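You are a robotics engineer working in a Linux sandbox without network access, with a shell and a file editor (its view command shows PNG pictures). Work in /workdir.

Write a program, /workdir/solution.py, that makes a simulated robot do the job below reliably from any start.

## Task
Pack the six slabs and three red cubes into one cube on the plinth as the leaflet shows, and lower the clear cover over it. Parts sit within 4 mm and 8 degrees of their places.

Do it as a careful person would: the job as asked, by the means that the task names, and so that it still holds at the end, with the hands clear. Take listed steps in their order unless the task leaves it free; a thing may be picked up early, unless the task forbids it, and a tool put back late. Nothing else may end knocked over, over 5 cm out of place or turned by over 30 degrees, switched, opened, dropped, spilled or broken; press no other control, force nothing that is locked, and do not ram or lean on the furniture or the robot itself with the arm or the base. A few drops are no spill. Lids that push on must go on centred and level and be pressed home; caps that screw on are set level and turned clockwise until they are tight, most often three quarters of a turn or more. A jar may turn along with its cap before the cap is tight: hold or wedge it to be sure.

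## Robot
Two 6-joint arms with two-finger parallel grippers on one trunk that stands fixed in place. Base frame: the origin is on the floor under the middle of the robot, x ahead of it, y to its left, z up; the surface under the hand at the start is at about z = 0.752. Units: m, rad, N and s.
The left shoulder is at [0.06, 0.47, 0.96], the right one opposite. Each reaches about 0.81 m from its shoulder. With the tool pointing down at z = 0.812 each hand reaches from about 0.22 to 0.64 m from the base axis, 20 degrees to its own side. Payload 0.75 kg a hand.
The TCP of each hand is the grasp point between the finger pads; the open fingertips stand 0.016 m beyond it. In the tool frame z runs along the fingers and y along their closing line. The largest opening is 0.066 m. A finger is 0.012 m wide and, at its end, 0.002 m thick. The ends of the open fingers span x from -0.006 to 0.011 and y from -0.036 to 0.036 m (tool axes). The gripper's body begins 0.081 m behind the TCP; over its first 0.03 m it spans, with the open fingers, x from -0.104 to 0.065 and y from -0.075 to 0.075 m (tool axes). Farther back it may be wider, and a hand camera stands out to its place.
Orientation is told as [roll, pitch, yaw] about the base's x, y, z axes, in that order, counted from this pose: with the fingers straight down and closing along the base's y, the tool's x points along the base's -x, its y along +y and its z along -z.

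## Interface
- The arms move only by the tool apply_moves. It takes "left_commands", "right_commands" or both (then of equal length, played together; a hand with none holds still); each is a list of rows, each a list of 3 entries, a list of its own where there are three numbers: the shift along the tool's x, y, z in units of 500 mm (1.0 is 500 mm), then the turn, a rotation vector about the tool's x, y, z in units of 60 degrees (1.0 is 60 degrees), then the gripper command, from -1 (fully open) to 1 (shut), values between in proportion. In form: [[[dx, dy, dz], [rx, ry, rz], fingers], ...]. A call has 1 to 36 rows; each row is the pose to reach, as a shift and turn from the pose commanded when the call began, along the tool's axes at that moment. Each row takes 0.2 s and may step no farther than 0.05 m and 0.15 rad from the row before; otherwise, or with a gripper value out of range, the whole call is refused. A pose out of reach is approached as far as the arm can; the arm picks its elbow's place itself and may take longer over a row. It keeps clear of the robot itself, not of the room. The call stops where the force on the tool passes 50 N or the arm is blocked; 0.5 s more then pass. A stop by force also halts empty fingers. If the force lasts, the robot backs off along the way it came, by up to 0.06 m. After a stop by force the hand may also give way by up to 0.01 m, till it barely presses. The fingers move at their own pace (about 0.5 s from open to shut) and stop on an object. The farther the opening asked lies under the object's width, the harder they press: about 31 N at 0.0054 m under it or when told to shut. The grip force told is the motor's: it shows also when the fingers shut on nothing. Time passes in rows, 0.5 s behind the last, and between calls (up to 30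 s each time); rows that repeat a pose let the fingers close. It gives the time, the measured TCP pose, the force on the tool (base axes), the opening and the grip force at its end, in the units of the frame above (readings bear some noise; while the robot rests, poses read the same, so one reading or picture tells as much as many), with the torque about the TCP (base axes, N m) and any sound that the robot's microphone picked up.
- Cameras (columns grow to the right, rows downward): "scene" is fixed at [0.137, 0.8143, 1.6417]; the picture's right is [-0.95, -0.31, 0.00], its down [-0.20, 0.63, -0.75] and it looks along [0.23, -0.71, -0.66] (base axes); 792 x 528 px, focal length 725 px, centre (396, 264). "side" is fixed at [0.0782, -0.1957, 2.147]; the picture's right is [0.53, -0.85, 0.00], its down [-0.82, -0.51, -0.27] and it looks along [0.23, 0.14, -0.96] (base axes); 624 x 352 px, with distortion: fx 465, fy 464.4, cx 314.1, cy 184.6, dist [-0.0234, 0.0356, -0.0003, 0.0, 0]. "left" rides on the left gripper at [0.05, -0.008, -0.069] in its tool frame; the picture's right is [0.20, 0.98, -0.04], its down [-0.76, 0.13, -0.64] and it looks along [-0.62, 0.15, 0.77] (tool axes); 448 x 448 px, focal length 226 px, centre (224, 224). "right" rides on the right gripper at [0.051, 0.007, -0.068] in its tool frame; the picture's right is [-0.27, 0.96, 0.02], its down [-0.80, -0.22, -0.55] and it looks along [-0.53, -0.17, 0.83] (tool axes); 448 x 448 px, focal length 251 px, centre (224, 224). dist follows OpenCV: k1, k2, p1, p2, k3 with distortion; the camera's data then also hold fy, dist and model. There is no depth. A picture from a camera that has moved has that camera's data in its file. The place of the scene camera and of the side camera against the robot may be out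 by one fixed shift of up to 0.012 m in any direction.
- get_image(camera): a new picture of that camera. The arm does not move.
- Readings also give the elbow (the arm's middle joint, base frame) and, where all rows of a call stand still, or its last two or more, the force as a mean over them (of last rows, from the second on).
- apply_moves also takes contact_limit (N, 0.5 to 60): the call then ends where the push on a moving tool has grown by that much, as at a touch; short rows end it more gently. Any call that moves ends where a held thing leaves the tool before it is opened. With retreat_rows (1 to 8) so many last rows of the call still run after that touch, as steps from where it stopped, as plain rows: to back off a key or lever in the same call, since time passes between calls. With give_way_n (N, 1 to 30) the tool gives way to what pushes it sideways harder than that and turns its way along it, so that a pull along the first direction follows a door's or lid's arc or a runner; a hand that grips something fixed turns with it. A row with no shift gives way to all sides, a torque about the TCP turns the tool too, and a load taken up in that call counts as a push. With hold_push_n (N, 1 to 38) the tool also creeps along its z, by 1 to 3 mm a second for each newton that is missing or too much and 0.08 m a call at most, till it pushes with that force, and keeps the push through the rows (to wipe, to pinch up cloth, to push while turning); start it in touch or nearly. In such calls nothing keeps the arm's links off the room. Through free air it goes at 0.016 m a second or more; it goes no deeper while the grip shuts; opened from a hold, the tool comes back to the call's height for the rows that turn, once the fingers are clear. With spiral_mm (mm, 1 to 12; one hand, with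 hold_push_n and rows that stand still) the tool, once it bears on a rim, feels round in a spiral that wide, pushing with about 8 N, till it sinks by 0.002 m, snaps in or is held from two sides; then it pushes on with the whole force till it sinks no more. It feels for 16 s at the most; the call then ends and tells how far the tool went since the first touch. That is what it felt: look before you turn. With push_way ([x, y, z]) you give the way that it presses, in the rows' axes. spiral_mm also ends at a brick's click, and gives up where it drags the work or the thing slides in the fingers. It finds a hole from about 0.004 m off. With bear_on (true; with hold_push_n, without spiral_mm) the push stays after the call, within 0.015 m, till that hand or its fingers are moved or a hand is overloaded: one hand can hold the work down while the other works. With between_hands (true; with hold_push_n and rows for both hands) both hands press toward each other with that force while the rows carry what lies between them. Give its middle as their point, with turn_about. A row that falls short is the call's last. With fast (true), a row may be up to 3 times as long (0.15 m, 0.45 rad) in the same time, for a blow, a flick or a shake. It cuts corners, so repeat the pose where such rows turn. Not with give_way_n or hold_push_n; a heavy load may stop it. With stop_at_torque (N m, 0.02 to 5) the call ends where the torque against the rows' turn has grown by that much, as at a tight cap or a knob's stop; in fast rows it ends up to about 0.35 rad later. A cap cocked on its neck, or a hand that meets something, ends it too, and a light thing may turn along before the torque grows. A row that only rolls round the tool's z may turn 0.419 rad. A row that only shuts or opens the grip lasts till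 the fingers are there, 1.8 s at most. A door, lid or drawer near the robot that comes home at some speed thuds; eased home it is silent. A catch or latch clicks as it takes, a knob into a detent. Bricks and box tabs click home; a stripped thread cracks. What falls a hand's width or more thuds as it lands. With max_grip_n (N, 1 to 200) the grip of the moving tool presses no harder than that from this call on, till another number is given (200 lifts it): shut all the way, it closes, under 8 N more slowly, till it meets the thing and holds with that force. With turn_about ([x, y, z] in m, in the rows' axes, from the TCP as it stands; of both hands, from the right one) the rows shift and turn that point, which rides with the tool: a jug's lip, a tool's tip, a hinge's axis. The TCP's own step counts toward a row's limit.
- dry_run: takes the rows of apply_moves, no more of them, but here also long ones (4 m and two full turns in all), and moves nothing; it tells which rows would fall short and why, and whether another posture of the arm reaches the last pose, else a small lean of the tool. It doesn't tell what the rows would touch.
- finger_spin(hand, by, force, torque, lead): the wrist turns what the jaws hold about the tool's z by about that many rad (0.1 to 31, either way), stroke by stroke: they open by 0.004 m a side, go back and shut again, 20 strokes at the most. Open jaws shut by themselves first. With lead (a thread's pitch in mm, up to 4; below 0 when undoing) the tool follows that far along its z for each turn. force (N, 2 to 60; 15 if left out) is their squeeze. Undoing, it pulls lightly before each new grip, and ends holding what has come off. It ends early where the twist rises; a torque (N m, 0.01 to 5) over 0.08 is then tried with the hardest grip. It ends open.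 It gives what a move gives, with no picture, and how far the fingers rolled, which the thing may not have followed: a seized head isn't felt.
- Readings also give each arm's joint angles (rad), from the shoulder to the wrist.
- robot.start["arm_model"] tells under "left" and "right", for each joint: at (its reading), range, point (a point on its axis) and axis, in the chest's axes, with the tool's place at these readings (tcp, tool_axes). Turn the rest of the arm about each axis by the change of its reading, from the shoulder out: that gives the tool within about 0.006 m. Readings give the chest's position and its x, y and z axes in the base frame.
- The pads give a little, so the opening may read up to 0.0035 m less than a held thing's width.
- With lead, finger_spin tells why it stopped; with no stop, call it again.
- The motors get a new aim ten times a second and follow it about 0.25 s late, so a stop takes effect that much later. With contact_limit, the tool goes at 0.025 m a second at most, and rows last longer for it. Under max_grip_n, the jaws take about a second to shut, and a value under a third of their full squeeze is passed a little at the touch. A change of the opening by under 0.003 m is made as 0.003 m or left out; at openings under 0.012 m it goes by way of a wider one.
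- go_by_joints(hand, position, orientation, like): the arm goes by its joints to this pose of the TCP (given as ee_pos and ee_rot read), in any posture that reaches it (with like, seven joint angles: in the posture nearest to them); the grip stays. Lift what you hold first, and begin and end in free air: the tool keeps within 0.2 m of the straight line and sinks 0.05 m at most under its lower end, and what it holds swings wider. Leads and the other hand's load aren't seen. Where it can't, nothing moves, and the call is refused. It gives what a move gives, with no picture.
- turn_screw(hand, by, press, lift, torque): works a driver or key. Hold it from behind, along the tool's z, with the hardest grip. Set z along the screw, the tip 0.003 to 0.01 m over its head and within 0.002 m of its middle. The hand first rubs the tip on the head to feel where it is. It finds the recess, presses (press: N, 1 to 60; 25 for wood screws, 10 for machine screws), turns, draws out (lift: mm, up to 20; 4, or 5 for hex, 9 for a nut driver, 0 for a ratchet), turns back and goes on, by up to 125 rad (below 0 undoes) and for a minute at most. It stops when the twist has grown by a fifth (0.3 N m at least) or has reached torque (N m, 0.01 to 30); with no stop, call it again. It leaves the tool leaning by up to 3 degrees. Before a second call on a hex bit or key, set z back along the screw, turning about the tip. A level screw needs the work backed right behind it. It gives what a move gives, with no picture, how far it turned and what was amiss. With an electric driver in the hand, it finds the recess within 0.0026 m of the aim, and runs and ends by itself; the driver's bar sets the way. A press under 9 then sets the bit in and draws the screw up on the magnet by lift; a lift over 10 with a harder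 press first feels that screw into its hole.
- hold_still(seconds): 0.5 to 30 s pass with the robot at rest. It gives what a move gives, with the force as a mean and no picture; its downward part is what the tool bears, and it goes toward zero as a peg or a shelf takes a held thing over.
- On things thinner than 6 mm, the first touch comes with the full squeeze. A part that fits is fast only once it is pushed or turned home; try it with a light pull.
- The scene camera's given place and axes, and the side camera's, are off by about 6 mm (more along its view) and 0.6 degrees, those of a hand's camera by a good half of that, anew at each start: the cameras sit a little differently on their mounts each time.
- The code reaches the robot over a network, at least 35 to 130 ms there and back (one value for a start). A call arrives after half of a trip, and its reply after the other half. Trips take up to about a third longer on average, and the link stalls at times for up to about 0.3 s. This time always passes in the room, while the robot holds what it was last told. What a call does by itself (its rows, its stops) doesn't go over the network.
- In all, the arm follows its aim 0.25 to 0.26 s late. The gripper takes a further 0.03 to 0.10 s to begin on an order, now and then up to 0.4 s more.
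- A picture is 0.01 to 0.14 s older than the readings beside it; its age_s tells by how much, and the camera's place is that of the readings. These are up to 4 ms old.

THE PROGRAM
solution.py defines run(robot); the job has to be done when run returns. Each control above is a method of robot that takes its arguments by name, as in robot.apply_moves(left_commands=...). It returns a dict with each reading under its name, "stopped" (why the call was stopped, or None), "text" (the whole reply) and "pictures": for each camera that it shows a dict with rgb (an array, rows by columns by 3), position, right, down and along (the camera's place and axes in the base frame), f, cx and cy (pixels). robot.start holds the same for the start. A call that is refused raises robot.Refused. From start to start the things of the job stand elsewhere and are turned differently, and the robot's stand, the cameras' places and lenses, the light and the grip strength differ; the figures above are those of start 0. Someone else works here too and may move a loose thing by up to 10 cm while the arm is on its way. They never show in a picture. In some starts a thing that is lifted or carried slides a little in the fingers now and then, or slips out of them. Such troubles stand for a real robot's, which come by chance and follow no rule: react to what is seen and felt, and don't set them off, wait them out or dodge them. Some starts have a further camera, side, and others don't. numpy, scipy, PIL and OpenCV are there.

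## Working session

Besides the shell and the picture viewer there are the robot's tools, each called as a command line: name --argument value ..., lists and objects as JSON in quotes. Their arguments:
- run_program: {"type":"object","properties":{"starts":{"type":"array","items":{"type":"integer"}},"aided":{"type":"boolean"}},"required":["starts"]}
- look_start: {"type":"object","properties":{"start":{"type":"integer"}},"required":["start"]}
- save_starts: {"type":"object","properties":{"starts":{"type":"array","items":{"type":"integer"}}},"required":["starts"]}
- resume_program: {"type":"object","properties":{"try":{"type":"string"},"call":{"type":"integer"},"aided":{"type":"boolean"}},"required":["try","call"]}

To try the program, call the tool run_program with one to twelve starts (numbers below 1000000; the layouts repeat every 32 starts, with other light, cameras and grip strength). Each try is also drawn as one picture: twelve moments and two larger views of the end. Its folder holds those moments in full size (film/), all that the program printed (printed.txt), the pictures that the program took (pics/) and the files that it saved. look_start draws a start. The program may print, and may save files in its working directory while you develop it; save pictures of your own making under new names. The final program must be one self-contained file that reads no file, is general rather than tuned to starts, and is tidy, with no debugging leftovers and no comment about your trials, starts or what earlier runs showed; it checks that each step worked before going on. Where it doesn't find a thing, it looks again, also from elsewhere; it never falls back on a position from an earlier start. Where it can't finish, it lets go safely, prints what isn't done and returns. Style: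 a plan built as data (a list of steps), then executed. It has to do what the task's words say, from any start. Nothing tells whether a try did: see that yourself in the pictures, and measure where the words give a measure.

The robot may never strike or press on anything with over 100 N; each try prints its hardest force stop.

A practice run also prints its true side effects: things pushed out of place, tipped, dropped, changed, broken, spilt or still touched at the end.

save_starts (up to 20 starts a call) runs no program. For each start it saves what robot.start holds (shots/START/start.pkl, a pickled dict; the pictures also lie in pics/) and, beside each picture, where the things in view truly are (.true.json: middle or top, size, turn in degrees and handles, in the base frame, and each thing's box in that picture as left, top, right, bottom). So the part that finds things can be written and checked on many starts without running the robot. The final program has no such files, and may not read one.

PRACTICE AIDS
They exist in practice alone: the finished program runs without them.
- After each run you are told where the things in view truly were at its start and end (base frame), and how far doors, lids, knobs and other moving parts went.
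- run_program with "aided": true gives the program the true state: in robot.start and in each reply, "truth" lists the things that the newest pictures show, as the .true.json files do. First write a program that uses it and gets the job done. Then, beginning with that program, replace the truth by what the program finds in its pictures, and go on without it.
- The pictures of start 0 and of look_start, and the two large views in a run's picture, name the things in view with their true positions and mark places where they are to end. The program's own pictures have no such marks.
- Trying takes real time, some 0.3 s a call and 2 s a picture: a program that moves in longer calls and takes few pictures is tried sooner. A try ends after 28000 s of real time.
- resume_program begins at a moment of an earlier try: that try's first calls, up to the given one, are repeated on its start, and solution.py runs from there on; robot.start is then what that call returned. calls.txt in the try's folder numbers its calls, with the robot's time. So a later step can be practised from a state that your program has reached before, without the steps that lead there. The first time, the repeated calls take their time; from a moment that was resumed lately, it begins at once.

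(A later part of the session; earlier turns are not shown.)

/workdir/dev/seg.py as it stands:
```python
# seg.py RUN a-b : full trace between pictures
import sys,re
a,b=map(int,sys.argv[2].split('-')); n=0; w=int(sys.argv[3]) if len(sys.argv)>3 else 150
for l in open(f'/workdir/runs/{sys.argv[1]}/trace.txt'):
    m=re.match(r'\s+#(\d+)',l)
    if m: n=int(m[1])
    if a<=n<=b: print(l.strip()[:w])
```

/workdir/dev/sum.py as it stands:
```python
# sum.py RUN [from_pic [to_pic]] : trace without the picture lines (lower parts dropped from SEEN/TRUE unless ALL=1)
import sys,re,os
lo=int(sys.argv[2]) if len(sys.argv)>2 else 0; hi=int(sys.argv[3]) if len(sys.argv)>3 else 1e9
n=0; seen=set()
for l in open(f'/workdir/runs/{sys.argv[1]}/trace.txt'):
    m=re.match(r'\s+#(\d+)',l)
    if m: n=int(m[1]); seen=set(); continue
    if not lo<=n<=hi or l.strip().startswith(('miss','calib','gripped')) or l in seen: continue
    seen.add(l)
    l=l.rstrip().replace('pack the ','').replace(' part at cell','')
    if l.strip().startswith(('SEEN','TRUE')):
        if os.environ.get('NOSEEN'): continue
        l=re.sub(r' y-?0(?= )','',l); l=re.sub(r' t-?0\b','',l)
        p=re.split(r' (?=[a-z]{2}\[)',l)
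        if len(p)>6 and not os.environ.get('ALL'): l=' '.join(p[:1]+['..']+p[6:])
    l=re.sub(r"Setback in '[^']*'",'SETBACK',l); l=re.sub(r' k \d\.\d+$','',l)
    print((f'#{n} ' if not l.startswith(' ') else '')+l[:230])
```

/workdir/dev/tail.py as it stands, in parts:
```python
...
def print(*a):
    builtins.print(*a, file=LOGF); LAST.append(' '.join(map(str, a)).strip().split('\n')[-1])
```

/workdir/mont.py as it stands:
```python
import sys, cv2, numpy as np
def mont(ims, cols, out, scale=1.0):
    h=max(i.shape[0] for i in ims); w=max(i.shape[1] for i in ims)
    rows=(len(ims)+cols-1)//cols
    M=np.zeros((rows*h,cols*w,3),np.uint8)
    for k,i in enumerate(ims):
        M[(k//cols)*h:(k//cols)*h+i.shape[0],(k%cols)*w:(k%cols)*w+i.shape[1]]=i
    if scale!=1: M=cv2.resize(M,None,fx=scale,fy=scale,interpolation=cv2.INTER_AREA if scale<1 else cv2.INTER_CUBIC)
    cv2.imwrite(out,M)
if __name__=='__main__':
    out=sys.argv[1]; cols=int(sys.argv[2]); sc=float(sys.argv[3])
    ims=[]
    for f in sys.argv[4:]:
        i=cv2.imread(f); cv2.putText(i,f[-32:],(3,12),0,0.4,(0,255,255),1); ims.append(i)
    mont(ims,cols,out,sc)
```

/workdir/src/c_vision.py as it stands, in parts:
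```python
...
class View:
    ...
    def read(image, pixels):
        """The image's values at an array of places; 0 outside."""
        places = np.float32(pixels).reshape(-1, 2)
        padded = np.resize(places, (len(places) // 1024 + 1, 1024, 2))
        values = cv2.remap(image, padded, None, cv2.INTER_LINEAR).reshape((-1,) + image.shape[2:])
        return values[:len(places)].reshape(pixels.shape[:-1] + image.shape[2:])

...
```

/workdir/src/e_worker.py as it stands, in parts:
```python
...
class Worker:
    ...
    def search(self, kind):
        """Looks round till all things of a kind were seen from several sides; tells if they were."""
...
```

```bash
cd /workdir; ls -la runs/025_start239 runs/025_start52 runs/024_start52; ls runs/*/log.pkl | wc -l; grep -c in_rows src/d_arm.py; grep -n "glare" src/c_vision.py; wc -l solution.py; bash dev/ends.sh 025 2>&1 | tail -30; NOSEEN=1 python3 dev/sum.py 025_start239 | cut -c1-200
```

```text
runs/024_start52:
total 1708
drwxr-xr-x   2 agent agent    4096 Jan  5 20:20 .
drwxr-xr-x 151 agent agent    4096 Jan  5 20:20 ..
-rw-r--r--   1 agent agent   29247 Jan  1  1970 calls.txt
-rw-r--r--   1 agent agent 1535069 Jan  1  1970 film.png
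-rw-r--r--   1 agent agent      37 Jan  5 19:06 printed.txt
-rw-r--r--   1 agent agent  103413 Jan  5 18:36 solution.py
-rw-r--r--   1 agent agent   57947 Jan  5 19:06 trace.txt

runs/025_start239:
total 1924
drwxr-xr-x   2 agent agent    4096 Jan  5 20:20 .
drwxr-xr-x 151 agent agent    4096 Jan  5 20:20 ..
-rw-r--r--   1 agent agent   23837 Jan  1  1970 calls.txt
-rw-r--r--   1 agent agent 1776941 Jan  1  1970 film.png
-rw-r--r--   1 agent agent      64 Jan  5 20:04 printed.txt
-rw-r--r--   1 agent agent  103262 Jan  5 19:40 solution.py
-rw-r--r--   1 agent agent   45491 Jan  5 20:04 trace.txt

runs/025_start52:
total 1652
drwxr-xr-x   2 agent agent    4096 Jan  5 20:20 .
drwxr-xr-x 151 agent agent    4096 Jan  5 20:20 ..
-rw-r--r--   1 agent agent   12676 Jan  1  1970 calls.txt
-rw-r--r--   1 agent agent 1531478 Jan  1  1970 film.png
-rw-r--r--   1 agent agent      47 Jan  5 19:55 printed.txt
-rw-r--r--   1 agent agent  103262 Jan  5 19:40 solution.py
-rw-r--r--   1 agent agent   24510 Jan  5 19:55 trace.txt
20
3
303:        In single views, glare makes a red cube look brown, too.
1958 solution.py
025_start224 10 worst part 1.7 cover ['1.5'] yaw 0 #74 stopped in row 6 (left hand): the held thing;#86 stopped in row 7 (left hand): the held thing;#98 stopped in row 8 (left hand): the held thing;
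025_start225 10 worst part 1.1 cover ['1.6'] yaw 1 
025_start227 10 worst part 2.1 cover ['1.5'] yaw 0 #143 stopped in row 6 (left hand): the held thin;
025_start231 10 worst part 1.6 cover ['1.1'] yaw 1 #23 stopped in row 6 (right hand): the held thin;
025_start233 10 worst part 1.6 cover ['0.2'] yaw 0 
025_start237 10 worst part 1.9 cover ['0.1'] yaw 0 
025_start238 10 worst part 2.0 cover ['1.4'] yaw 0 
025_start239 9 worst part 1.9 cover [] yaw 0 #19 stopped in row 14 (right hand): the held thi;#37 the plinth thing is no longer where it was;#124 stopped in row 6 (left hand): the held thin;#137 stopped in row 6 (left hand): the held thin;#162 stopped in row 13 (left hand): the held thi;#324 Not done: push the plinth back to where it ;
025_start51 10 worst part 2.2 cover ['2.2'] yaw 0 
025_start52 9 worst part 1.7 cover [] yaw 1 
#0 STEP find the things of the job call 0
#12 STEP draw the plinth into reach call 61
  route [518.9 13.8] [344.9 19.8] [344.9 19.8]
  grip right plinth [518.9 13.8 756.7] lean 18 18 w [19.9 33.9] cost 0.6
   stopped stopped in row 14 (right hand): the held thing left the tool; the commanded pose is now the measured one
#19 SETBACK: stopped in row 14 (right hand): the held thing left the tool; the commanded pose is now the measured one
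#19 STEP draw the plinth into reach call 83
  route [485.2 7.5] [341.2 19.5] [341.2 19.5]
  grip right plinth [485.2 7.5 754.5] lean 10 10 w [19.9 33.9] cost 0.3
#34 STEP draw the plinth into reach call 130
  route [361.5 -0.8] [343.5 17.2] [343.5 17.2]
  grip right plinth [361.5 -0.8 753.2] lean 0 0 w [19.9 33.9] cost 0.0
#37 SETBACK: the plinth thing is no longer where it was
#37 STEP draw the plinth into reach call 139
  route [288.2 49.7] [342.2 19.7] [342.2 19.7]
  grip right plinth [288.2 49.7 753.4] lean 0 0 w [19.9 33.9] cost 0.0
#48 STEP draw the plinth into reach call 176
  route [315.5 31.3] [339.5 19.3] [339.5 19.3]
  grip right plinth [315.5 31.3 753.3] lean 0 0 w [19.9 33.9] cost 0.0
#55 STEP draw the plinth into reach call 201
  route [319.2 29.3] [343.2 17.3] [343.2 17.3]
  grip right plinth [319.2 29.3 753.3] lean 0 0 w [19.9 33.9] cost 0.0
#62 STEP draw the plinth into reach call 226
  route [322.3 27.8] [340.3 15.8] [340.3 15.8]
  grip right plinth [322.3 27.8 753.3] lean 0 0 w [19.9 33.9] cost 0.0
#69 STEP draw the plinth into reach call 251
  route [326.7 23.0] [338.7 17.0] [338.7 17.0]
  grip right plinth [326.7 23.0 753.3] lean 0 0 w [19.9 33.9] cost 0.0
#76 STEP cream (1, 0, 0) call 276
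  grip right cream [430.3 -133.1 764.9] lean 0 -0 w [50.9 64.9] cost 0.1
   hold cream 0.91>0.91 [ 0.1 -0.8 -0.2 -0.3  0.4 -0.2]
#89 STEP red (0, 0, 0) call 312
  grip left red [472.3 188.6 763.5] lean 0 -0 w [25.2 39.2] cost 0.3
   hold red 1.00>1.00 [-0.   0.2  0.   0.9  0.9 -0.4]
#109 STEP red (1, 1, 1) call 365
  grip left red [414.3 170.0 764.4] lean 0 -0 w [25.2 39.2] cost 0.0
   hold red 0.99>0.99 [ 0.1 -0.5  0.3  1.1  0.2 -0.9]
#121 STEP green (1, 2, 0) call 397
  grip left green [485.4 258.9 778.2] lean 10 -10 w [50.8 64.8] cost 0.1
   stopped stopped in row 6 (left hand): the held thing left the tool; the commanded pose is now the measured one
#124 SETBACK: stopped in row 6 (left hand): the held thing left the tool; the commanded pose is now the measured one
#124 STEP green (1, 2, 0) call 408
  grip left green [487.5 260.9 778.1] lean 10 -10 w [50.8 64.8] cost 0.1
   stopped stopped in row 6 (left hand): the held thing left the tool; the commanded pose is now the measured one
#137 SETBACK: stopped in row 6 (left hand): the held thing left the tool; the commanded pose is now the measured one
#137 STEP green (1, 2, 0) call 447
  grip left green [489.8 257.4 777.9] lean 10 -10 w [50.8 64.8] cost 0.1
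   hold green 0.97>0.97 [-0.2 -1.1  0.3 -0.2  0.3 -0.4]
#159 STEP blue (0, 1, 0) call 508
  grip left blue [551.1 263.7 778.9] lean 0 -0 w [50.7 64.7] cost 0.0
   stopped stopped in row 13 (left hand): the held thing left the tool; the commanded pose is now the measured one
#162 SETBACK: stopped in row 13 (left hand): the held thing left the tool; the commanded pose is now the measured one
#162 STEP blue (0, 1, 0) call 519
  grip left blue [495.6 216.7 777.3] lean 0 -0 w [50.7 64.7] cost 0.0
   hold blue 1.00>1.00 [ 0.4 -0.1 -0.8  0.3  0.3  0.5]
#185 STEP cream (0, 1, 2) call 581
  grip right cream [383.1 -194.8 765.7] lean 10 -10 w [50.7 64.7] cost 0.4
   hold cream 0.98>0.98 [-0.2 -1.4 -0.1  0.9 -0.3  0. ]
#197 STEP green (0, 0, 1) call 615
  no grip
  grip left green [413.5 265.8 778.7] lean 0 -0 w [25.1 39.1] cost 0.9
   hold green 0.85>1.00 [ 0.1 -2.2  5.2  0.8  0.   0.1]
#206 STEP green (0, 0, 1) call 647
  grip left green [279.8 208.3 768.9] lean 0 0 w [50.7 64.7] cost 0.0
   hold green 0.98>0.98 [ 0.2 -0.4  0.   0.2 -0.2  0.1]
#219 STEP blue (2, 0, 1) call 683
  grip left blue [394.6 209.5 778.5] lean 0 0 w [50.7 64.7] cost 0.1
   hold blue 1.00>1.00 [ 0.5 -0.1 -0.3 -0.4  0.2 -0.4]
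#233 STEP red (2, 2, 2) call 721
  grip left red [383.1 269.3 765.6] lean 0 -0 w [25.1 39.1] cost 0.0
   hold red 0.99>0.99 [ 0.2 -1.1  0.2 -0.1  0.1  0. ]
#247 STEP lower the cover over the cube call 757
  grip right cover [564.3 -171.3 790.7] lean 10 10 w [25.1 39.1] cost 0.4
   hold cover 0.91>0.91 [ 0.5 -1.  -0.3  0.3  0.   0.1]
#280 STEP push the plinth back to where it stood call 833
   shove right cover [23.7  7.9 -0. ] 4.999784837727226 0.038 [ 31.4  13.6 -94. ]
#284 STEP push the plinth back to where it stood call 850
   shove right cover [23.7  7.9 -0. ] 4.999866148395118 0.038 [ 31.1  14.2 -94. ]
#288 STEP push the plinth back to where it stood call 867
   shove right cover [23.7  7.9 -0. ] 4.999859925434851 0.038 [ 31.3  13.8 -94. ]
#292 STEP push the plinth back to where it stood call 884
   shove right cover [23.7  7.9 -0. ] 4.999861545234652 0.038 [ 31.4  13.4 -94. ]
#296 STEP push the plinth back to where it stood call 901
   shove right cover [23.7  8.  -0. ] 4.829592747977012 0.038 [ 31.4  13.7 -94. ]
#300 STEP push the plinth back to where it stood call 918
   shove right cover [23.7  7.9 -0. ] 4.999883332749264 0.038 [ 31.3  13.8 -94. ]
#304 STEP push the plinth back to where it stood call 935
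   shove right cover [23.7  7.9 -0. ] 4.99987587978719 0.038 [ 31.3  13.7 -94. ]
#308 STEP push the plinth back to where it stood call 952
   shove right cover [23.7  7.9 -0. ] 4.999888225127951 0.038 [ 31.3  13.8 -94. ]
#312 STEP push the plinth back to where it stood call 969
   shove right cover [23.7  7.9 -0. ] 4.9999192966168575 0.038 [ 31.3  13.7 -94. ]
#316 STEP centre the cover call 986
  grip right cover [327.7 21.4 807.0] lean 10 -10 w [25.1 39.1] cost 0.1
   hold cover 0.93>0.93 [ 0.2 -0.6 -0.2 -0.4  0.   0.1]
#324 Not done: push the plinth back to where it stood
```

View /workdir/runs/025_start239/film.png

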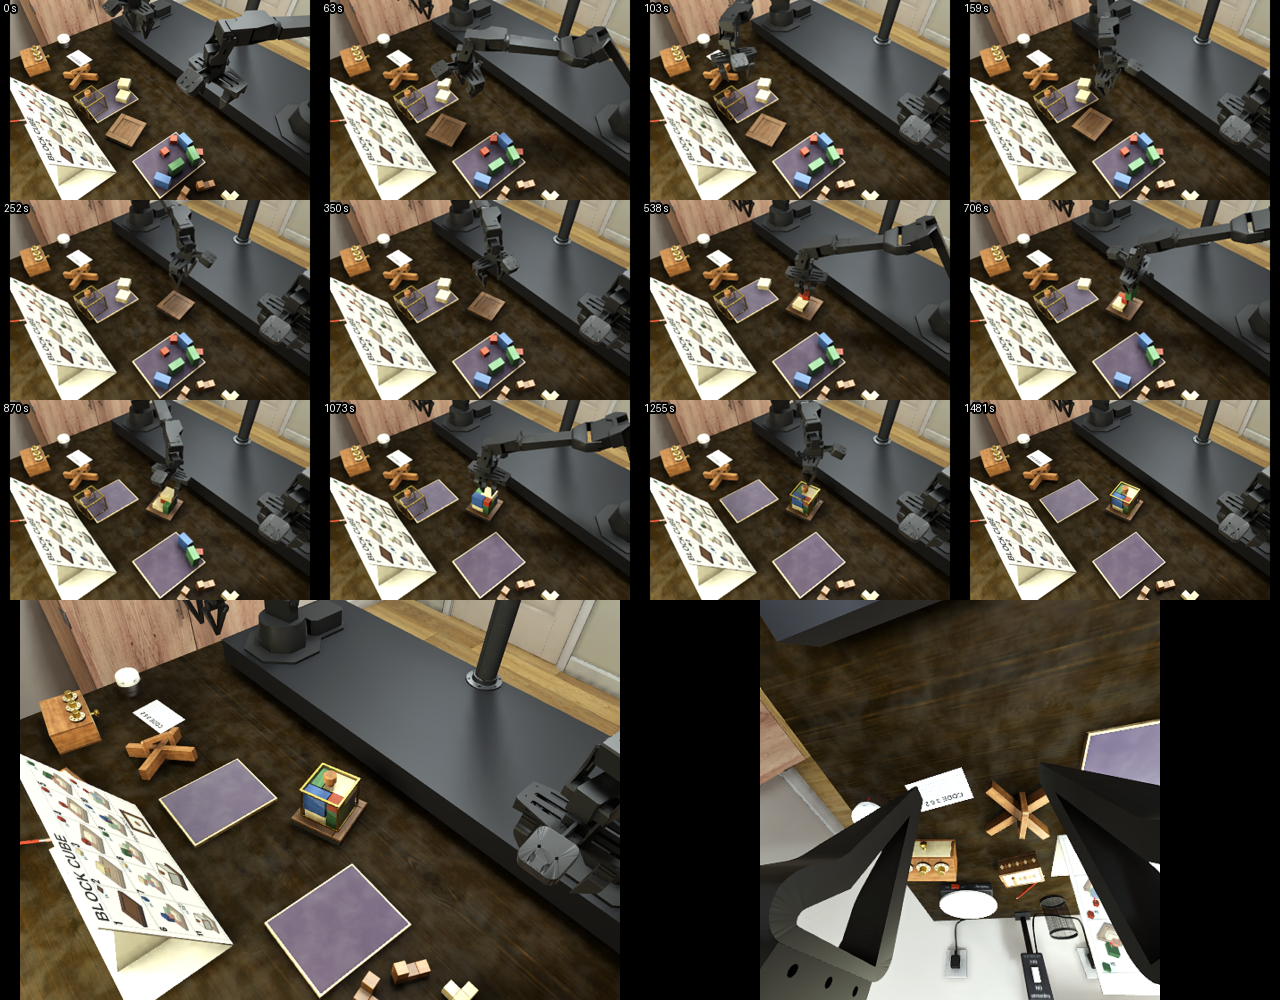

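```bash
cd /workdir; python3 dev/seg.py 025_start239 13-56 170; python3 dev/seg.py 025_start239 277-290 260 | grep -v TRUE; grep -e SEEN -e TRUE runs/025_start239/trace.txt | cut -c1-22 | tr '\n' ' '
```

```text
#13 c64 r k13 bl6/9 pl10/9 co4/9 cr1/9 re9/9 bo3/9 bo2/9
#14 c66 r k13 bl10/9 gr10/9 pl9/8 re10/9 bo4/9
route [518.9 13.8] [344.9 19.8] [344.9 19.8]
grip right plinth [518.9 13.8 756.7] lean 18 18 w [19.9 33.9] cost 0.6
#15 c70 r k13 pl9/9 co0/8 cr6/9 cr3/9 bo4/9 bo3/9
#16 c73 r k13 pl8/8 co0/9 cr3/0 bo0/9 bo2/9 | pl8/8 co0/9 bo0/9 bo2/9
miss [-0.2 0.0 0.3] [0.6 0.0 -0.2]
#17 c75 r k13 pl7/8 cr3/5 bo2/9 | pl7/8 bo2/9
miss [0.4 -1.9 -1.7] [-0.0 -0.2 -0.4]
#18 c77 r k13 pl7/8 cr4/5 bo2/9
miss [-1.5 -1.2 -1.9] [-0.0 0.2 -0.1]
#19 c79 r k13 pl7/9 co0/9 cr3/6 bo2/9
miss [-0.7 -0.3 -1.9] [0.2 -0.1 -0.1]
gripped [19.9 19.2]
stopped stopped in row 14 (right hand): the held thing left the tool; the commanded pose is now the measured one
Setback in 'draw the plinth into reach': stopped in row 14 (right hand): the held thing left the tool; the commanded pose is now the measured one
STEP draw the plinth into reach call 83 k 1.072
#20 c88 r k13 bl8/9 pl9/0 cr8/9 cr4/9 re10/9 re10/9 bo2/9 bo2/9 | bl8/9 cr8/9 cr4/9 re10/9 re10/9 bo2/9 bo2/9 | AGAIN plinth 0.98/0.00>0.00/0
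#21 c90 r k13 bl9/9 gr3/9 pl10/0 re10/9 bo5/9 | bl9/9 gr3/9 re10/9 bo5/9 | AGAIN plinth 1.00/0.00>0.00/0
#22 c92 r k13 bl9/9 gr4/9 pl10/0 co1/6 cr3/9 re8/9 bo5/9 bo2/9 | bl9/9 gr4/9 co1/5 cr3/9 re8/9 bo5/9 bo2/9 | AGAIN plinth 1.00/0.00>0.00/0
#23 c95 r k13 bl9/9 gr4/9 pl10/0 co1/6 cr3/9 re8/9 bo5/9 bo2/9 | bl9/9 gr4/9 co1/6 cr3/9 re8/9 bo5/9 bo2/9 | AGAIN plinth 1.00/0.00>0.00/0
#24 c98 r k13 bl9/9 co6/8 cr9/9 re10/9 bo6/9 bo3/9 | F:pli9/95/8 | P1.0,0.75,-0
#25 c101 r k13 gr4/9 pl10/9 co4/8 cr2/9 re10/9 re10/9 bo4/9 bo2/9
#26 c103 r k13 bl8/9 bl7/9 gr10/9 gr7/9 pl10/8 re10/9 re10/9 bo4/9
route [485.2 7.5] [341.2 19.5] [341.2 19.5]
grip right plinth [485.2 7.5 754.5] lean 10 10 w [19.9 33.9] cost 0.3
#27 c107 r k13 pl7/9 co4/8 cr9/9 cr3/8 bo3/9
#28 c110 r k13 pl6/9 co1/2 cr4/9 bo2/7 | pl6/9 cr4/9 bo2/7
miss [-1.5 -0.3 -1.7] [-0.2 0.5 -0.1]
#29 c112 r k13 pl4/8 co2/1 cr4/9 cr3/1 bo2/6 | pl4/8 cr4/9 bo2/6
miss [-2.2 -0.8 -2.3] [-0.2 0.3 0.2]
#30 c114 r k13 pl4/7 co2/0 cr4/9 cr3/1 bo2/6 | pl4/7 cr4/9 bo2/6
miss [-2.2 -0.9 -2.2] [-0.2 0.3 0.4]
#31 c116 r k13 pl4/8 co2/0 cr4/9 cr3/1 bo2/6 | pl4/8 cr4/9 bo2/6
miss [-1.8 -0.7 -2.2] [-0.2 0.3 0.4]
#32 c118 r k13 pl3/8 co2/0 cr4/9 cr3/2 bo2/6 | pl3/8 cr4/9 bo2/6
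miss [-0.8 -0.2 -2.4] [0.1 0.1 0.3]
gripped [19.9 19.6]
#33 c128 r k13 pl10/9 co1/7 cr10/9 cr10/9 bo4/9
#34 c130 r k13 bl1/9 pl9/9 co2/8 cr6/9 cr10/9 re10/9 re10/9 bo2/9 bo4/9
STEP draw the plinth into reach call 130 k 1.072
#35 c133 r k13 pl9/9 co2/8 cr4/9 cr10/9 re9/9 re9/9 bo2/9 bo4/9
#36 c135 r k13 bl9/9 bl8/9 gr10/9 gr6/9 pl9/8 co0/9 cr6/9 re10/9 re10/9 re4/9 bo6/8 bo3/9
route [361.5 -0.8] [343.5 17.2] [343.5 17.2]
grip right plinth [361.5 -0.8 753.2] lean 0 0 w [19.9 33.9] cost 0.0
#37 c138 r k13 pl8/0 cr4/9 cr8/9 bo5/9 | cr4/9 cr8/9 bo5/9 | AGAIN plinth 0.82/0.00>0.00/0
Setback in 'draw the plinth into reach': the plinth thing is no longer where it was
STEP draw the plinth into reach call 139 k 1.071
#38 c143 r k13 bl4/9 pl10/0 cr10/9 cr7/9 re10/9 bo2/9 bo4/9 | bl4/9 cr10/9 cr7/9 re10/9 bo2/9 bo4/9 | AGAIN plinth 1.00/0.00>0.00/0
#39 c145 r k13 bl9/9 bl4/9 gr10/9 gr6/8 pl9/0 cr2/9 re10/9 re10/9 re5/9 bo3/9 bo2/9 | bl9/9 bl4/9 gr10/9 gr6/9 cr2/9 re10/9 re10/9 re5/9 bo3/9 bo2/9 | AGAIN plinth 0.98/0
#40 c148 r k13 bl9/9 bl4/9 gr10/9 gr6/8 pl9/0 cr2/9 re10/9 re10/9 re5/9 bo3/9 bo2/9 | bl9/9 bl4/9 gr10/9 gr6/8 cr2/9 re10/9 re10/9 re5/9 bo3/9 bo2/9 | AGAIN plinth 0.98/0
#41 c151 r k13 bl8/9 gr3/9 co6/8 cr10/9 cr5/9 re10/9 bo4/9 bo4/9 | F:pli7/98/7 | P0.7,5.50,0 | F:pli7/92/7
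#42 c154 r k13 bl10/9 bl7/9 gr10/9 gr3/9 pl10/9 co2/7 cr6/9 re10/9 re10/9 bo6/8 bo3/9
#43 c156 r k13 bl6/9 gr3/9 pl10/8 re10/9 re10/9 bo5/9
route [288.2 49.7] [342.2 19.7] [342.2 19.7]
grip right plinth [288.2 49.7 753.4] lean 0 0 w [19.9 33.9] cost 0.0
#44 c159 r k13 pl8/8 cr6/9 bo1/8 bo0/9
#45 c162 r k13 pl6/8 co4/0 cr5/8 bo0/9 | pl6/8 cr5/8 bo0/9
miss [-0.0 -0.0 -0.2] [-0.0 -0.2 0.0]
#46 c164 r k13 pl4/9 cr1/8 bo1/2 | pl4/9 cr1/8
miss [-0.0 -0.3 -1.8] [-0.2 -0.1 -0.0]
gripped [19.9 19.6]
#47 c174 r k13 bl3/9 pl10/9 cr7/9 cr7/9 re7/9 bo5/9 bo3/9
#48 c176 r k13 bl9/9 gr4/9 gr6/9 pl9/8 re7/9 re7/9 bo2/9 bo0/9
STEP draw the plinth into reach call 176 k 1.070
#49 c179 r k13 bl9/9 gr4/9 gr6/9 pl9/8 re7/9 re7/9 bo2/9 bo0/9
#50 c181 r k13 bl3/9 pl10/9 cr7/9 cr7/9 re7/9 bo5/8 bo3/9
route [315.5 31.3] [339.5 19.3] [339.5 19.3]
grip right plinth [315.5 31.3 753.3] lean 0 0 w [19.9 33.9] cost 0.0
#51 c184 r k13 pl8/8 cr8/9 bo0/8 bo1/9
#52 c187 r k13 pl6/9 co4/0 cr1/9 cr5/9 bo1/8 | pl6/8 cr1/9 cr5/9 bo1/8
miss [1.1 -0.2 -0.4] [-0.2 -0.1 0.0]
#53 c189 r k13 pl4/9 cr2/9 bo2/4 | pl4/9 cr2/8
miss [0.7 -0.2 -1.7] [-0.4 -0.0 -0.1]
gripped [19.9 19.6]
#54 c199 r k13 bl3/9 pl10/9 cr10/9 cr6/9 re7/9 bo5/8 bo3/9
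#55 c201 r k13 bl9/9 gr4/9 gr6/9 pl9/8 re7/9 re7/9 bo2/9 bo0/9
STEP draw the plinth into reach call 201 k 1.070
#56 c204 r k13 bl9/9 gr3/9 gr6/9 pl9/8 re8/9 re7/9 bo2/9 bo0/9
#277 c821 r k13 bl10/8 gr3/7 pl1/9 cr3/9 re7/8 bo2/9 bo1/9
miss [0.3 1.1 0.1] [0.2 0.1 0.2] held [-5.2 -0.5 70.1] [10.2 -0.1]
#278 c829 r k13 bl10/8 gr7/9 pl1/9 co5/9 cr7/9 re7/8 bo2/9
#279 c831 r k13 bl5/7 gr8/6 pl1/9 co7/9 cr5/8 re4/9 bo6/9 | AGAIN plinth 0.84/0.72>0.81/30
#280 c833 r k13 bl4/7 gr7/9 pl2/9 co6/9 cr7/9 re5/9 bo7/7 bo5/9
SEEN [328.2 22.0] cr[0.2 -1.0 0.9] y-0 t0 re[0.5 -0.6 0.5] y0 t0 re[-0.0 0.0 0.0] y-0 t0 gr[0.2 -0.5 0.5] y-0 t0 bl[-0.0 -0.5 0.1] y0 t0 cr[0.5 -0.1 0.8] y-0 t0 gr[0.6 0.7 -0.5] y-1 t0 bl[-0.2 -0.3 0.4] y0 t0 re[-0.1 0.1 -0.3] y-0 t0 co[-1.1 -2.4 0.7] y-0 t2
STEP push the plinth back to where it stood call 833 k 1.065
shove right cover [23.7  7.9 -0. ] 4.999784837727226 0.038 [ 31.4  13.6 -94. ]
#281 c839 r k13 bl0/8 gr5/5 pl1/9 co3/5 cr6/9
miss [-0.2 1.6 -0.2] [1.1 -0.0 0.2]
#282 c846 r k13 bl8/8 gr5/9 pl1/9 co6/8 cr6/9 re9/8 bo1/9 bo1/9
#283 c848 r k13 bl6/7 gr10/8 pl1/9 co6/9 cr5/9 re5/8 bo7/8
#284 c850 r k13 bl4/8 gr8/6 pl0/9 co6/7 cr6/8 re4/9 bo9/8 bo3/9
SEEN [328.1 22.1] cr[0.2 -1.1 0.9] y-0 t0 re[0.5 -0.7 0.5] y0 t0 re[-0.0 0.0 0.0] y0 t0 gr[0.2 -0.6 0.5] y-0 t0 bl[-0.0 -0.6 0.1] y0 t0 cr[0.5 -0.1 0.8] y-0 t0 gr[0.5 -0.8 -0.6] y-0 t0 bl[-0.2 -0.8 0.4] y0 t0 re[-0.0 0.1 -0.2] y-0 t0 co[0.6 -1.4 0.4] y1 t1
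STEP push the plinth back to where it stood call 850 k 1.064
shove right cover [23.7  7.9 -0. ] 4.999866148395118 0.038 [ 31.1  14.2 -94. ]
#285 c856 r k13 gr5/9 pl1/9 co3/5 cr6/9
miss [-0.7 1.5 -0.7] [0.5 0.2 0.2]
#286 c863 r k13 bl10/7 gr6/7 pl1/9 co6/8 cr6/9 re9/8 bo1/2 bo1/9 | bl10/7 gr6/7 pl1/9 co6/8 cr6/9 re9/8 bo1/9
#287 c865 r k13 bl6/7 gr10/8 pl1/9 co6/8 cr5/8 re5/9 bo8/8
#288 c867 r k13 bl4/6 gr8/6 pl1/9 co6/8 cr6/8 re4/9 bo9/8 bo3/9
SEEN [328.2 22.3] cr[0.2 -1.1 0.9] y-0 t0 re[0.5 -0.7 0.5] y0 t0 re[0.0 0.0 -0.0] y0 t0 gr[0.3 -0.6 0.5] y-0 t0 bl[-0.0 -0.6 0.1] y0 t0 cr[-0.9 0.0 0.9] y-0 t0 gr[-0.9 -1.0 -0.5] y-0 t0 bl[0.6 -1.3 0.4] y0 t0 re[-1.6 -0.2 -0.2] y-1 t0 co[0.2 -1.6 0.3] y0 t1
STEP push the plinth back to where it stood call 867 k 1.064
shove right cover [23.7  7.9 -0. ] 4.999859925434851 0.038 [ 31.3  13.8 -94. ]
#289 c873 r k13 gr5/9 pl0/9 co3/6 cr5/8
miss [-0.7 1.1 -0.6] [-0.2 -0.2 0.3]
#290 c880 r k13 bl10/6 gr5/7 pl1/9 co6/8 cr6/9 re9/8 bo1/9 bo1/9
  SEEN [326.4 22.6] cr   TRUE [519.0 11.0]    SEEN [327.1 21.8] cr   TRUE [327.0 19.0] cr   SEEN [327.2 21.6] cr   TRUE [327.0 19.0] cr   SEEN [327.3 21.8] cr   TRUE [327.0 19.0] cr   SEEN [327.3 21.7] cr   TRUE [327.0 19.0] cr   SEEN [327.3 21.7] cr   TRUE [327.0 19.0] cr   SEEN [327.4 21.4] cr   TRUE [327.0 19.0] cr   SEEN [327.3 21.4] cr   TRUE [327.0 19.0] cr   SEEN [327.8 22.3] cr   TRUE [327.0 19.0] cr   SEEN [327.5 22.1] cr   TRUE [327.0 19.0] cr   SEEN [327.6 22.1] cr   TRUE [327.0 19.0] cr   SEEN [327.8 21.5] cr   TRUE [327.0 19.0] cr   SEEN [328.2 22.0] cr   TRUE [327.0 19.0] cr   SEEN [328.1 22.1] cr   TRUE [327.0 19.0] cr   SEEN [328.2 22.3] cr   TRUE [327.0 19.0] cr   SEEN [327.9 22.1] cr   TRUE [327.0 19.0] cr   SEEN [328.8 22.5] cr   TRUE [327.0 19.0] cr   SEEN [328.0 22.0] cr   TRUE [327.0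 19.0] cr   SEEN [327.6 21.9] cr   TRUE [327.0 19.0] cr   SEEN [331.0 23.0] cr   TRUE [327.0 19.0] cr   SEEN [327.9 21.9] cr   TRUE [327.0 19.0] cr   SEEN [327.9 21.9] cr   TRUE [327.0 19.0] cr   SEEN [327.8 22.1] cr   TRUE [327.0 19.0] cr 
```

```bash
cd /workdir; sed -n '1,3p;186,200p;836,848p' runs/025_start239/calls.txt; cat > solution.py <<'EOF'
def run(robot):
    for k in ("right_ee_pos","right_ee_rot","right_ft_force","right_grip_width","right_finger_force","right_joint angles"): print(k, robot.start.get(k))
    robot.get_image(camera="right"); robot.get_image(camera="scene")
EOF
```

```text
1 1.6 s go_by_joints
2 3.5 s go_by_joints
3 4.3 s go_by_joints
186 295.6 s apply_moves
187 295.7 s get_image
188 297.5 s apply_moves
189 297.6 s get_image
190 298.9 s apply_moves
191 300.1 s apply_moves
192 302.2 s apply_moves
193 304.1 s apply_moves
194 305.3 s apply_moves
195 306.9 s apply_moves
196 307.8 s go_by_joints
197 309.9 s apply_moves
198 311.1 s apply_moves
199 311.2 s get_image
200 315.0 s apply_moves
836 1174.3 s apply_moves
837 1175.5 s apply_moves
838 1177.4 s apply_moves
839 1177.5 s get_image
840 1181.5 s apply_moves
841 1182.7 s apply_moves
842 1184.5 s apply_moves
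843 1185.4 s go_by_joints
844 1187.5 s apply_moves
845 1188.7 s apply_moves
846 1188.9 s get_image
847 1192.6 s apply_moves
848 1192.7 s get_image
```

```bash
cd /workdir; cat > solution.py <<'EOF'
import numpy as np
from scipy.spatial.transform import Rotation
def run(robot):
    r=robot.hold_still(seconds=0.5); p0=np.array(r["right_ee_pos"])
    R=Rotation.from_euler("xyz",r["right_ee_rot"]).as_matrix()@np.diag([-1.,1,-1]); d=np.array([.949,.316,0]); s=d@R
    robot.get_image(camera="right"); robot.get_image(camera="scene")
    for i in range(1,8):
        r=robot.apply_moves(right_commands=[[(s*.0025*k/.5).tolist(),[0,0,0],1-2*48/66] for k in (1,2,3,4)])
        print(i*10,np.round((np.array(r["right_ee_pos"])-p0)*1e3,1),r["right_ee_rot"],r["right_ft_force"],r["stopped"])
        if i in(3,5,7): robot.get_image(camera="right"); robot.get_image(camera="scene")
EOF
```

```text
(no output)
```

resume_program --try "025_start239" --call 839

```text
start 239: the program ran to its end; ended at 1190 s after 16 calls; force stops 0; side effects: cube side0 is still touched; cube unit2 is still touched; cube cover is still touched; picture: runs/026_start239/film.png
truly, at the start (base frame, m): 
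truly, at the end (base frame, m): 
truly, parts that move: sliding lid of the secret box slides from 0 (shut) to 71 (open) mm: 0 at the start, 0 to 0 on the way, 0 at the end
10 [ 7.8  0.3 -3.2] [0.059, 0.335, -2.67] [-3.3, -6.8, 1.5] None
20 [ 9.5  4.1 -6. ] [0.056, 0.324, -2.676] [-8.7, -8.9, 0.3] None
30 [13.4  9.4 -5.8] [0.051, 0.321, -2.674] [-12.4, -9.9, 1.7] None
40 [14.8 15.8 -3.6] [0.042, 0.318, -2.676] [-19.2, -11.6, 6.2] None
50 [26.8 18.9 -2.8] [0.046, 0.32, -2.674] [-19.0, -14.9, 8.2] None
60 [34.9 22.5  0.1] [0.047, 0.319, -2.663] [-19.3, -15.1, 11.7] None
70 [41.6 26.4  3.2] [0.043, 0.321, -2.67] [-24.4, -21.1, 17.8] None
```

```bash
cd /workdir; ls runs/026_start239/pics; python3 - <<'EOF'
import glob,cv2
from mont import mont
r=[cv2.imread(f) for f in sorted(glob.glob('runs/026_start239/pics/*right.png'))][-4:]
s=[cv2.resize(cv2.imread(f)[170:340,350:520],(448,448),interpolation=cv2.INTER_CUBIC) for f in sorted(glob.glob('runs/026_start239/pics/*scene.png'))][-4:]
mont(r+s,4,'tmp/b.png')
EOF
```

```text
898_right.json
898_right.png
900_right.json
900_right.png
901_scene.json
901_scene.png
905_right.json
905_right.png
906_scene.json
906_scene.png
909_right.json
909_right.png
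910_scene.json
910_scene.png
913_right.json
913_right.png
914_scene.json
914_scene.png
```

View /workdir/tmp/b.png

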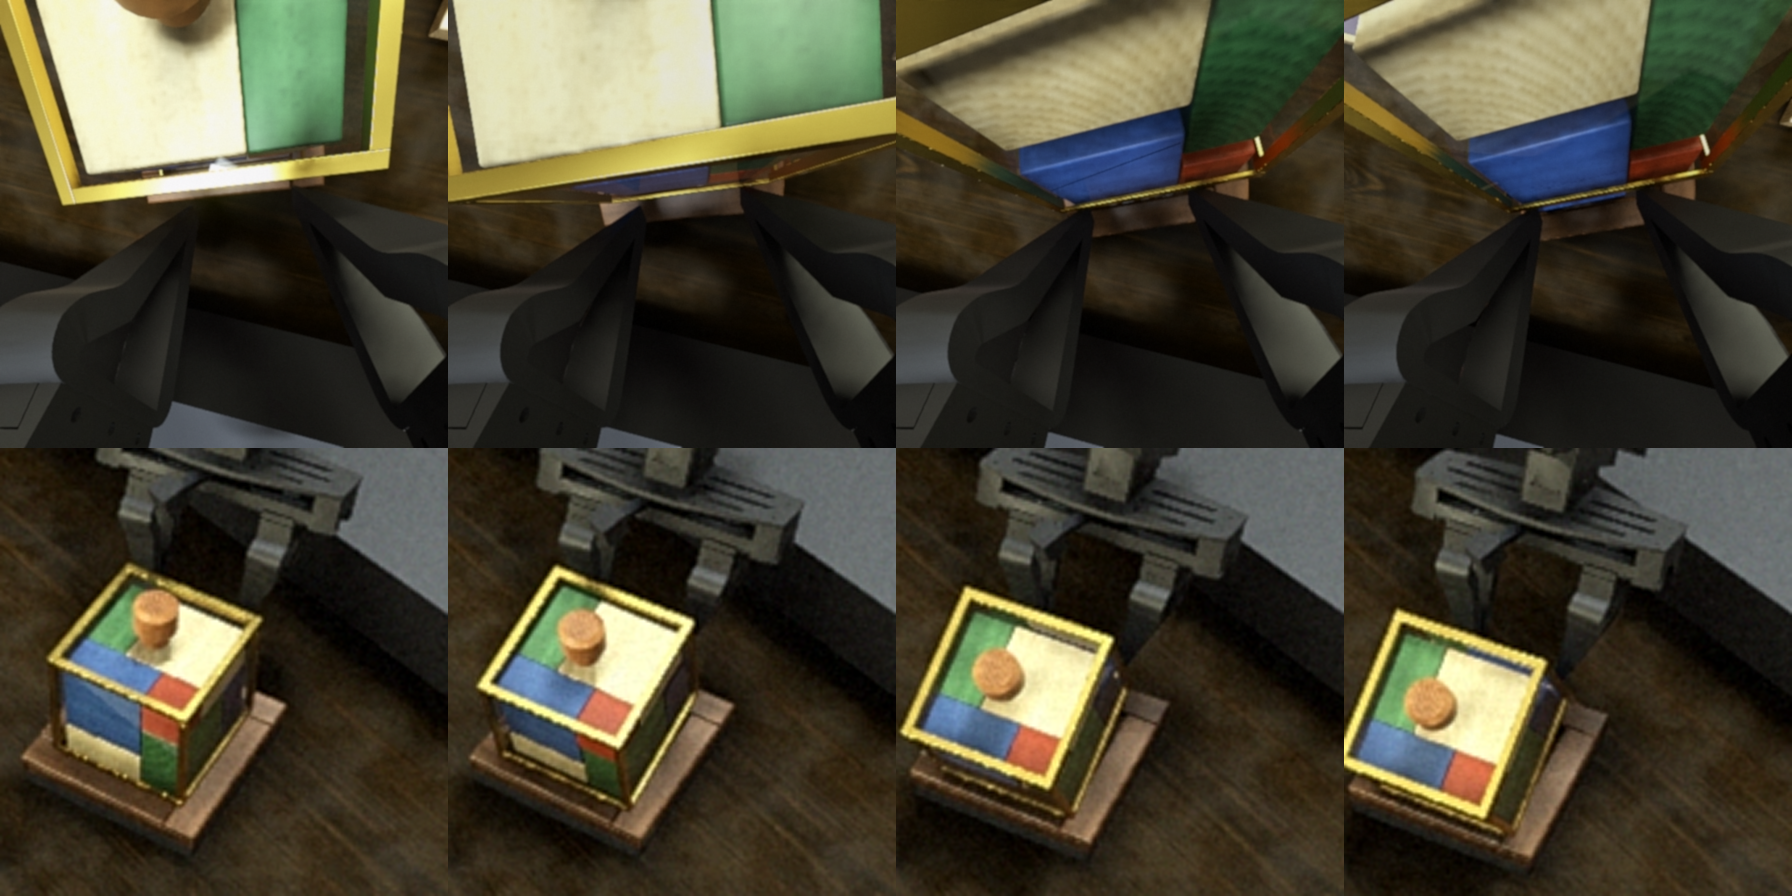

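```bash
cd /workdir; ls runs/*/log.pkl | tr '\n' ' '; ls shots; grep -h "shove .* cover" runs/01[7-9]*/trace.txt runs/02[0-5]*/trace.txt | sed 's/.*\] [^ ]* \(0.0[0-9]*\).*/\1/' | sort | uniq -c; for r in runs/017* runs/02[0-5]*; do grep -m1 -B4 "shove .* cover" $r/trace.txt | python3 -c "
import sys,re
s=sys.stdin.read()
m=re.search(r'shove (\w+) cover (\[.*?\]) (\S+) (\S+) (\[.*\])',s)
if m: print('$r'[5:],re.search(r'SEEN (\[.*?\])',s)[1],re.search(r' k (\S+)\n',s)[1],m[1][0],m[2],m[4],m[5],end=' ')
"; grep "shove .* cover" $r/trace.txt | sed 's/.*\] [^ ]* 0.0\([0-9]*\).*/\1/' | tr '\n' ' '; echo; done
```

```text
runs/003_start0/log.pkl runs/005_start0/log.pkl runs/005_start1/log.pkl runs/005_start10/log.pkl runs/005_start11/log.pkl runs/005_start14/log.pkl runs/005_start2/log.pkl runs/005_start3/log.pkl runs/005_start4/log.pkl runs/005_start5/log.pkl runs/005_start6/log.pkl runs/005_start7/log.pkl runs/005_start9/log.pkl runs/006_start0/log.pkl runs/006_start1/log.pkl runs/006_start2/log.pkl runs/009_start4/log.pkl runs/018_start131/log.pkl runs/019_start131/log.pkl runs/021_start131/log.pkl 0
1
10
11
12
13
14
15
2
3
4
5
6
7
8
9
    139 0.012
     14 0.024
     20 0.038
017_start106 [348.8 14.9] 0.950 r [41.1 36.6 -0. ] 0.012 [ 31.2  28.5 -90.6] 12 38 38 
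017_start128 [351.9 22.4] 1.022 r [60.8 -4.8 -0. ] 0.012 [ 42.1  -3.6 -90.6] 12 12 12 12 
017_start129 [357.1 9.5] 0.966 r [ 58.5 -17.3   0. ] 0.012 [ 41.5  -8.1 -90.6] 12 12 12 
017_start130 [344.0 16.7] 0.984 r [15.4 46.5  0. ] 0.012 [  9.9  41.1 -90.6] 12 12 

017_start132 [348.6 22.6] 0.966 r [23.5 56.3  0. ] 0.012 [ 16.1  39.1 -90.6] 12 12 
017_start133 [337.4 -21.5] 0.947 r [36.  -8.4 -0. ] 0.024 [ 25.3  -5.4 -96.6] 24 12 12 
017_start135 [349.9 9.9] 1.076 r [56.8 22.1 -0. ] 0.012 [ 39.3  15.5 -90.6] 12 12 
017_start137 [344.0 8.1] 0.963 l [  4.2 -60.9  -0. ] 0.012 [  2.8 -42.2 -90.6] 12 12 12 12 
017_start143 [351.0 8.5] 1.067 r [57.6 20.2 -0. ] 0.012 [ 38.7  17.  -90.6] 12 12 12 12 
020_start134 [351.9 14.6] 1.035 r [20.2 57.5 -0. ] 0.012 [ 14.8  39.6 -90.6] 12 12 12 
020_start136 [357.0 12.5] 0.923 r [60.9 -3.5 -0. ] 0.012 [ 42.2  -1.5 -90.6] 12 12 12 12 
020_start138 [342.7 17.7] 0.948 r [41.  36.6 -0. ] 0.012 [ 31.2  28.5 -90.6] 12 38 38 38 24 
020_start139 [362.7 10.1] 0.966 r [-3.  60.9  0. ] 0.012 [ -1.1  42.2 -90.6] 12 12 12 12 
020_start140 [351.3 7.6] 0.949 r [61.   0.9 -0. ] 0.012 [ 42.3   0.9 -90.6] 12 12 
020_start141 [313.8 -16.4] 0.968 l [  8.5 -60.4  -0. ] 0.012 [  5.5 -41.9 -90.6] 12 24 12 12 12 
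020_start142 [356.2 13.7] 1.042 r [44.6 32.1  0. ] 0.012 [ 33.8  25.3 -90.6] 12 
020_start160 [349.9 22.1] 1.022 r [60.9 -3.8 -0. ] 0.012 [ 42.1  -4.  -90.6] 12 12 12 
020_start161 [354.2 4.9] 0.966 r [ 59.9 -11.8  -0. ] 0.012 [ 41.5  -8.  -90.6] 12 12 
020_start163 [352.5 12.3] 1.047 l [  9.3 -35.8  -0. ] 0.024 [ 10.9 -40.8 -90.6] 24 12 
021_start131 [354.0 12.8] 1.048 l [  9.2 -35.8  -0. ] 0.024 [ 11.1 -40.8 -90.6] 24 12 
022_start16 [349.1 9.0] 0.926 r [ 59.5 -13.7   0. ] 0.012 [ 41.3  -9.  -90.6] 12 12 12 12 
022_start162 [343.0 20.8] 0.984 r [10.5 41.7  0. ] 0.012 [  9.   41.3 -90.6] 12 12 
022_start164 [357.4 19.1] 0.969 r [20.4 57.5  0. ] 0.012 [ 16.1  39.1 -90.6] 12 12 
022_start165 [346.5 -22.9] 0.946 r [ 59.9 -11.3  -0. ] 0.012 [ 41.3  -9.2 -90.6] 12 12 12 
022_start167 [353.1 10.6] 1.075 r [56.2 23.7 -0. ] 0.012 [ 39.2  15.7 -90.6] 12 12 
022_start17 [342.2 -2.8] 0.967 r [ 34.7 -12.8  -0. ] 0.024 [ 40.1 -13.3 -90.6] 24 12 12 
022_start18 [350.3 12.4] 1.005 l [ 12.5 -21.7  -0. ] 0.038 [ 21.5 -36.4 -90.6] 38 24 12 12 12 
022_start19 [350.2 11.5] 1.001 l [  0.3 -61.   -0. ] 0.012 [  2.5 -42.2 -90.6] 12 12 12 12 12 
022_start20 [354.2 13.5] 1.001 r [ 59.8 -12.2   0. ] 0.012 [ 41.7  -7.1 -90.6] 12 12 
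022_start21 [339.2 36.9] 0.957 r [ 6.4 36.4  0. ] 0.012 [  8.9  41.3 -90.6] 12 12 12 12 
023_start196 [352.3 16.8] 0.967 r [22.3 56.8 -0. ] 0.012 [ 16.   39.1 -90.6] 12 12 
023_start197 [339.7 -14.1] 0.947 r [35.6 -9.9 -0. ] 0.024 [ 41.2  -9.3 -90.6] 24 12 12 12 
023_start199 [350.5 11.8] 1.075 r [56.5 23.1 -0. ] 0.012 [ 39.1  16.1 -90.6] 12 12 
023_start48 [357.7 6.4] 0.926 r [ 59.4 -13.7   0. ] 0.012 [ 41.3  -8.8 -90.6] 12 12 12 12 
023_start49 [335.4 -31.3] 0.966 l [ 34.6 -13.    0. ] 0.024 [ 24.5  -8.2 -96.6] 24 12 12 
023_start50 [352.0 16.1] 1.006 l [ 13.4 -21.1   0. ] 0.038 [ 17.6 -29.3 -94. ] 38 38 12 24 12 
024_start197 [338.7 -19.0] 0.948 l [ 35.5 -10.4  -0. ] 0.024 [ 25.3  -5.6 -96.6] 24 12 12 12 
024_start200 [350.1 11.2] 0.923 r [60.8 -5.3 -0. ] 0.012 [ 42.2  -1.1 -90.6] 12 12 12 12 
024_start201 [344.1 3.5] 0.962 r [61.   1.6 -0. ] 0.012 [ 42.2   2.8 -90.6] 12 12 12 12 
024_start202 [348.9 17.2] 0.949 r [36.1 33.1 -0. ] 0.012 [ 31.6  28.1 -90.6] 12 38 38 
024_start203 [349.5 14.6] 0.968 r [-2.9 60.9  0. ] 0.012 [ -1.3  42.2 -90.6] 12 12 12 12 

024_start52 [344.0 11.8] 1.001 r [ 59.8 -12.    0. ] 0.012 [ 41.7  -7.1 -90.6] 12 12 
024_start53 [338.0 37.6] 0.960 r [ 7.2 36.3  0. ] 0.012 [  8.6  41.4 -90.6] 12 12 12 12 
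025_start224 [354.0 12.4] 1.028 r [60.5 -7.4 -0. ] 0.012 [ 42.1  -3.4 -90.6] 12 12 
025_start225 [354.7 11.7] 0.967 r [ 59.8 -12.1  -0. ] 0.012 [ 41.4  -8.4 -90.6] 12 12 
025_start227 [350.4 12.0] 1.048 l [  7.4 -36.3  -0. ] 0.024 [ 10.8 -40.9 -90.6] 24 12 
025_start231 [351.9 4.3] 1.078 r [56.7 22.5 -0. ] 0.012 [ 39.3  15.6 -90.6] 12 12 
025_start233 [340.9 2.9] 0.962 r [61.  2. -0.] 0.012 [ 42.2   2.5 -90.6] 12 12 12 12 
025_start237 [309.3 -12.2] 0.973 l [  7.9 -60.5  -0. ] 0.012 [  5.6 -41.9 -90.6] 12 24 12 12 12 
025_start238 [350.0 13.1] 1.041 r [49.7 35.4  0. ] 0.012 [ 33.2  26.1 -90.6] 12 
025_start239 [328.2 22.0] 1.065 r [23.7  7.9 -0. ] 0.038 [ 31.4  13.6 -94. ] 38 38 38 38 38 38 38 38 38 
025_start51 [353.9 10.6] 1.001 l [-13.   -0.6   0. ] 0.038 [ -8.7  -0.4 -99.6] 38 12 12 12 12 
025_start52 [358.1 13.5] 1.000 r [ 60.  -11.1  -0. ] 0.012 [ 41.7  -7.2 -90.6] 12 12 
```

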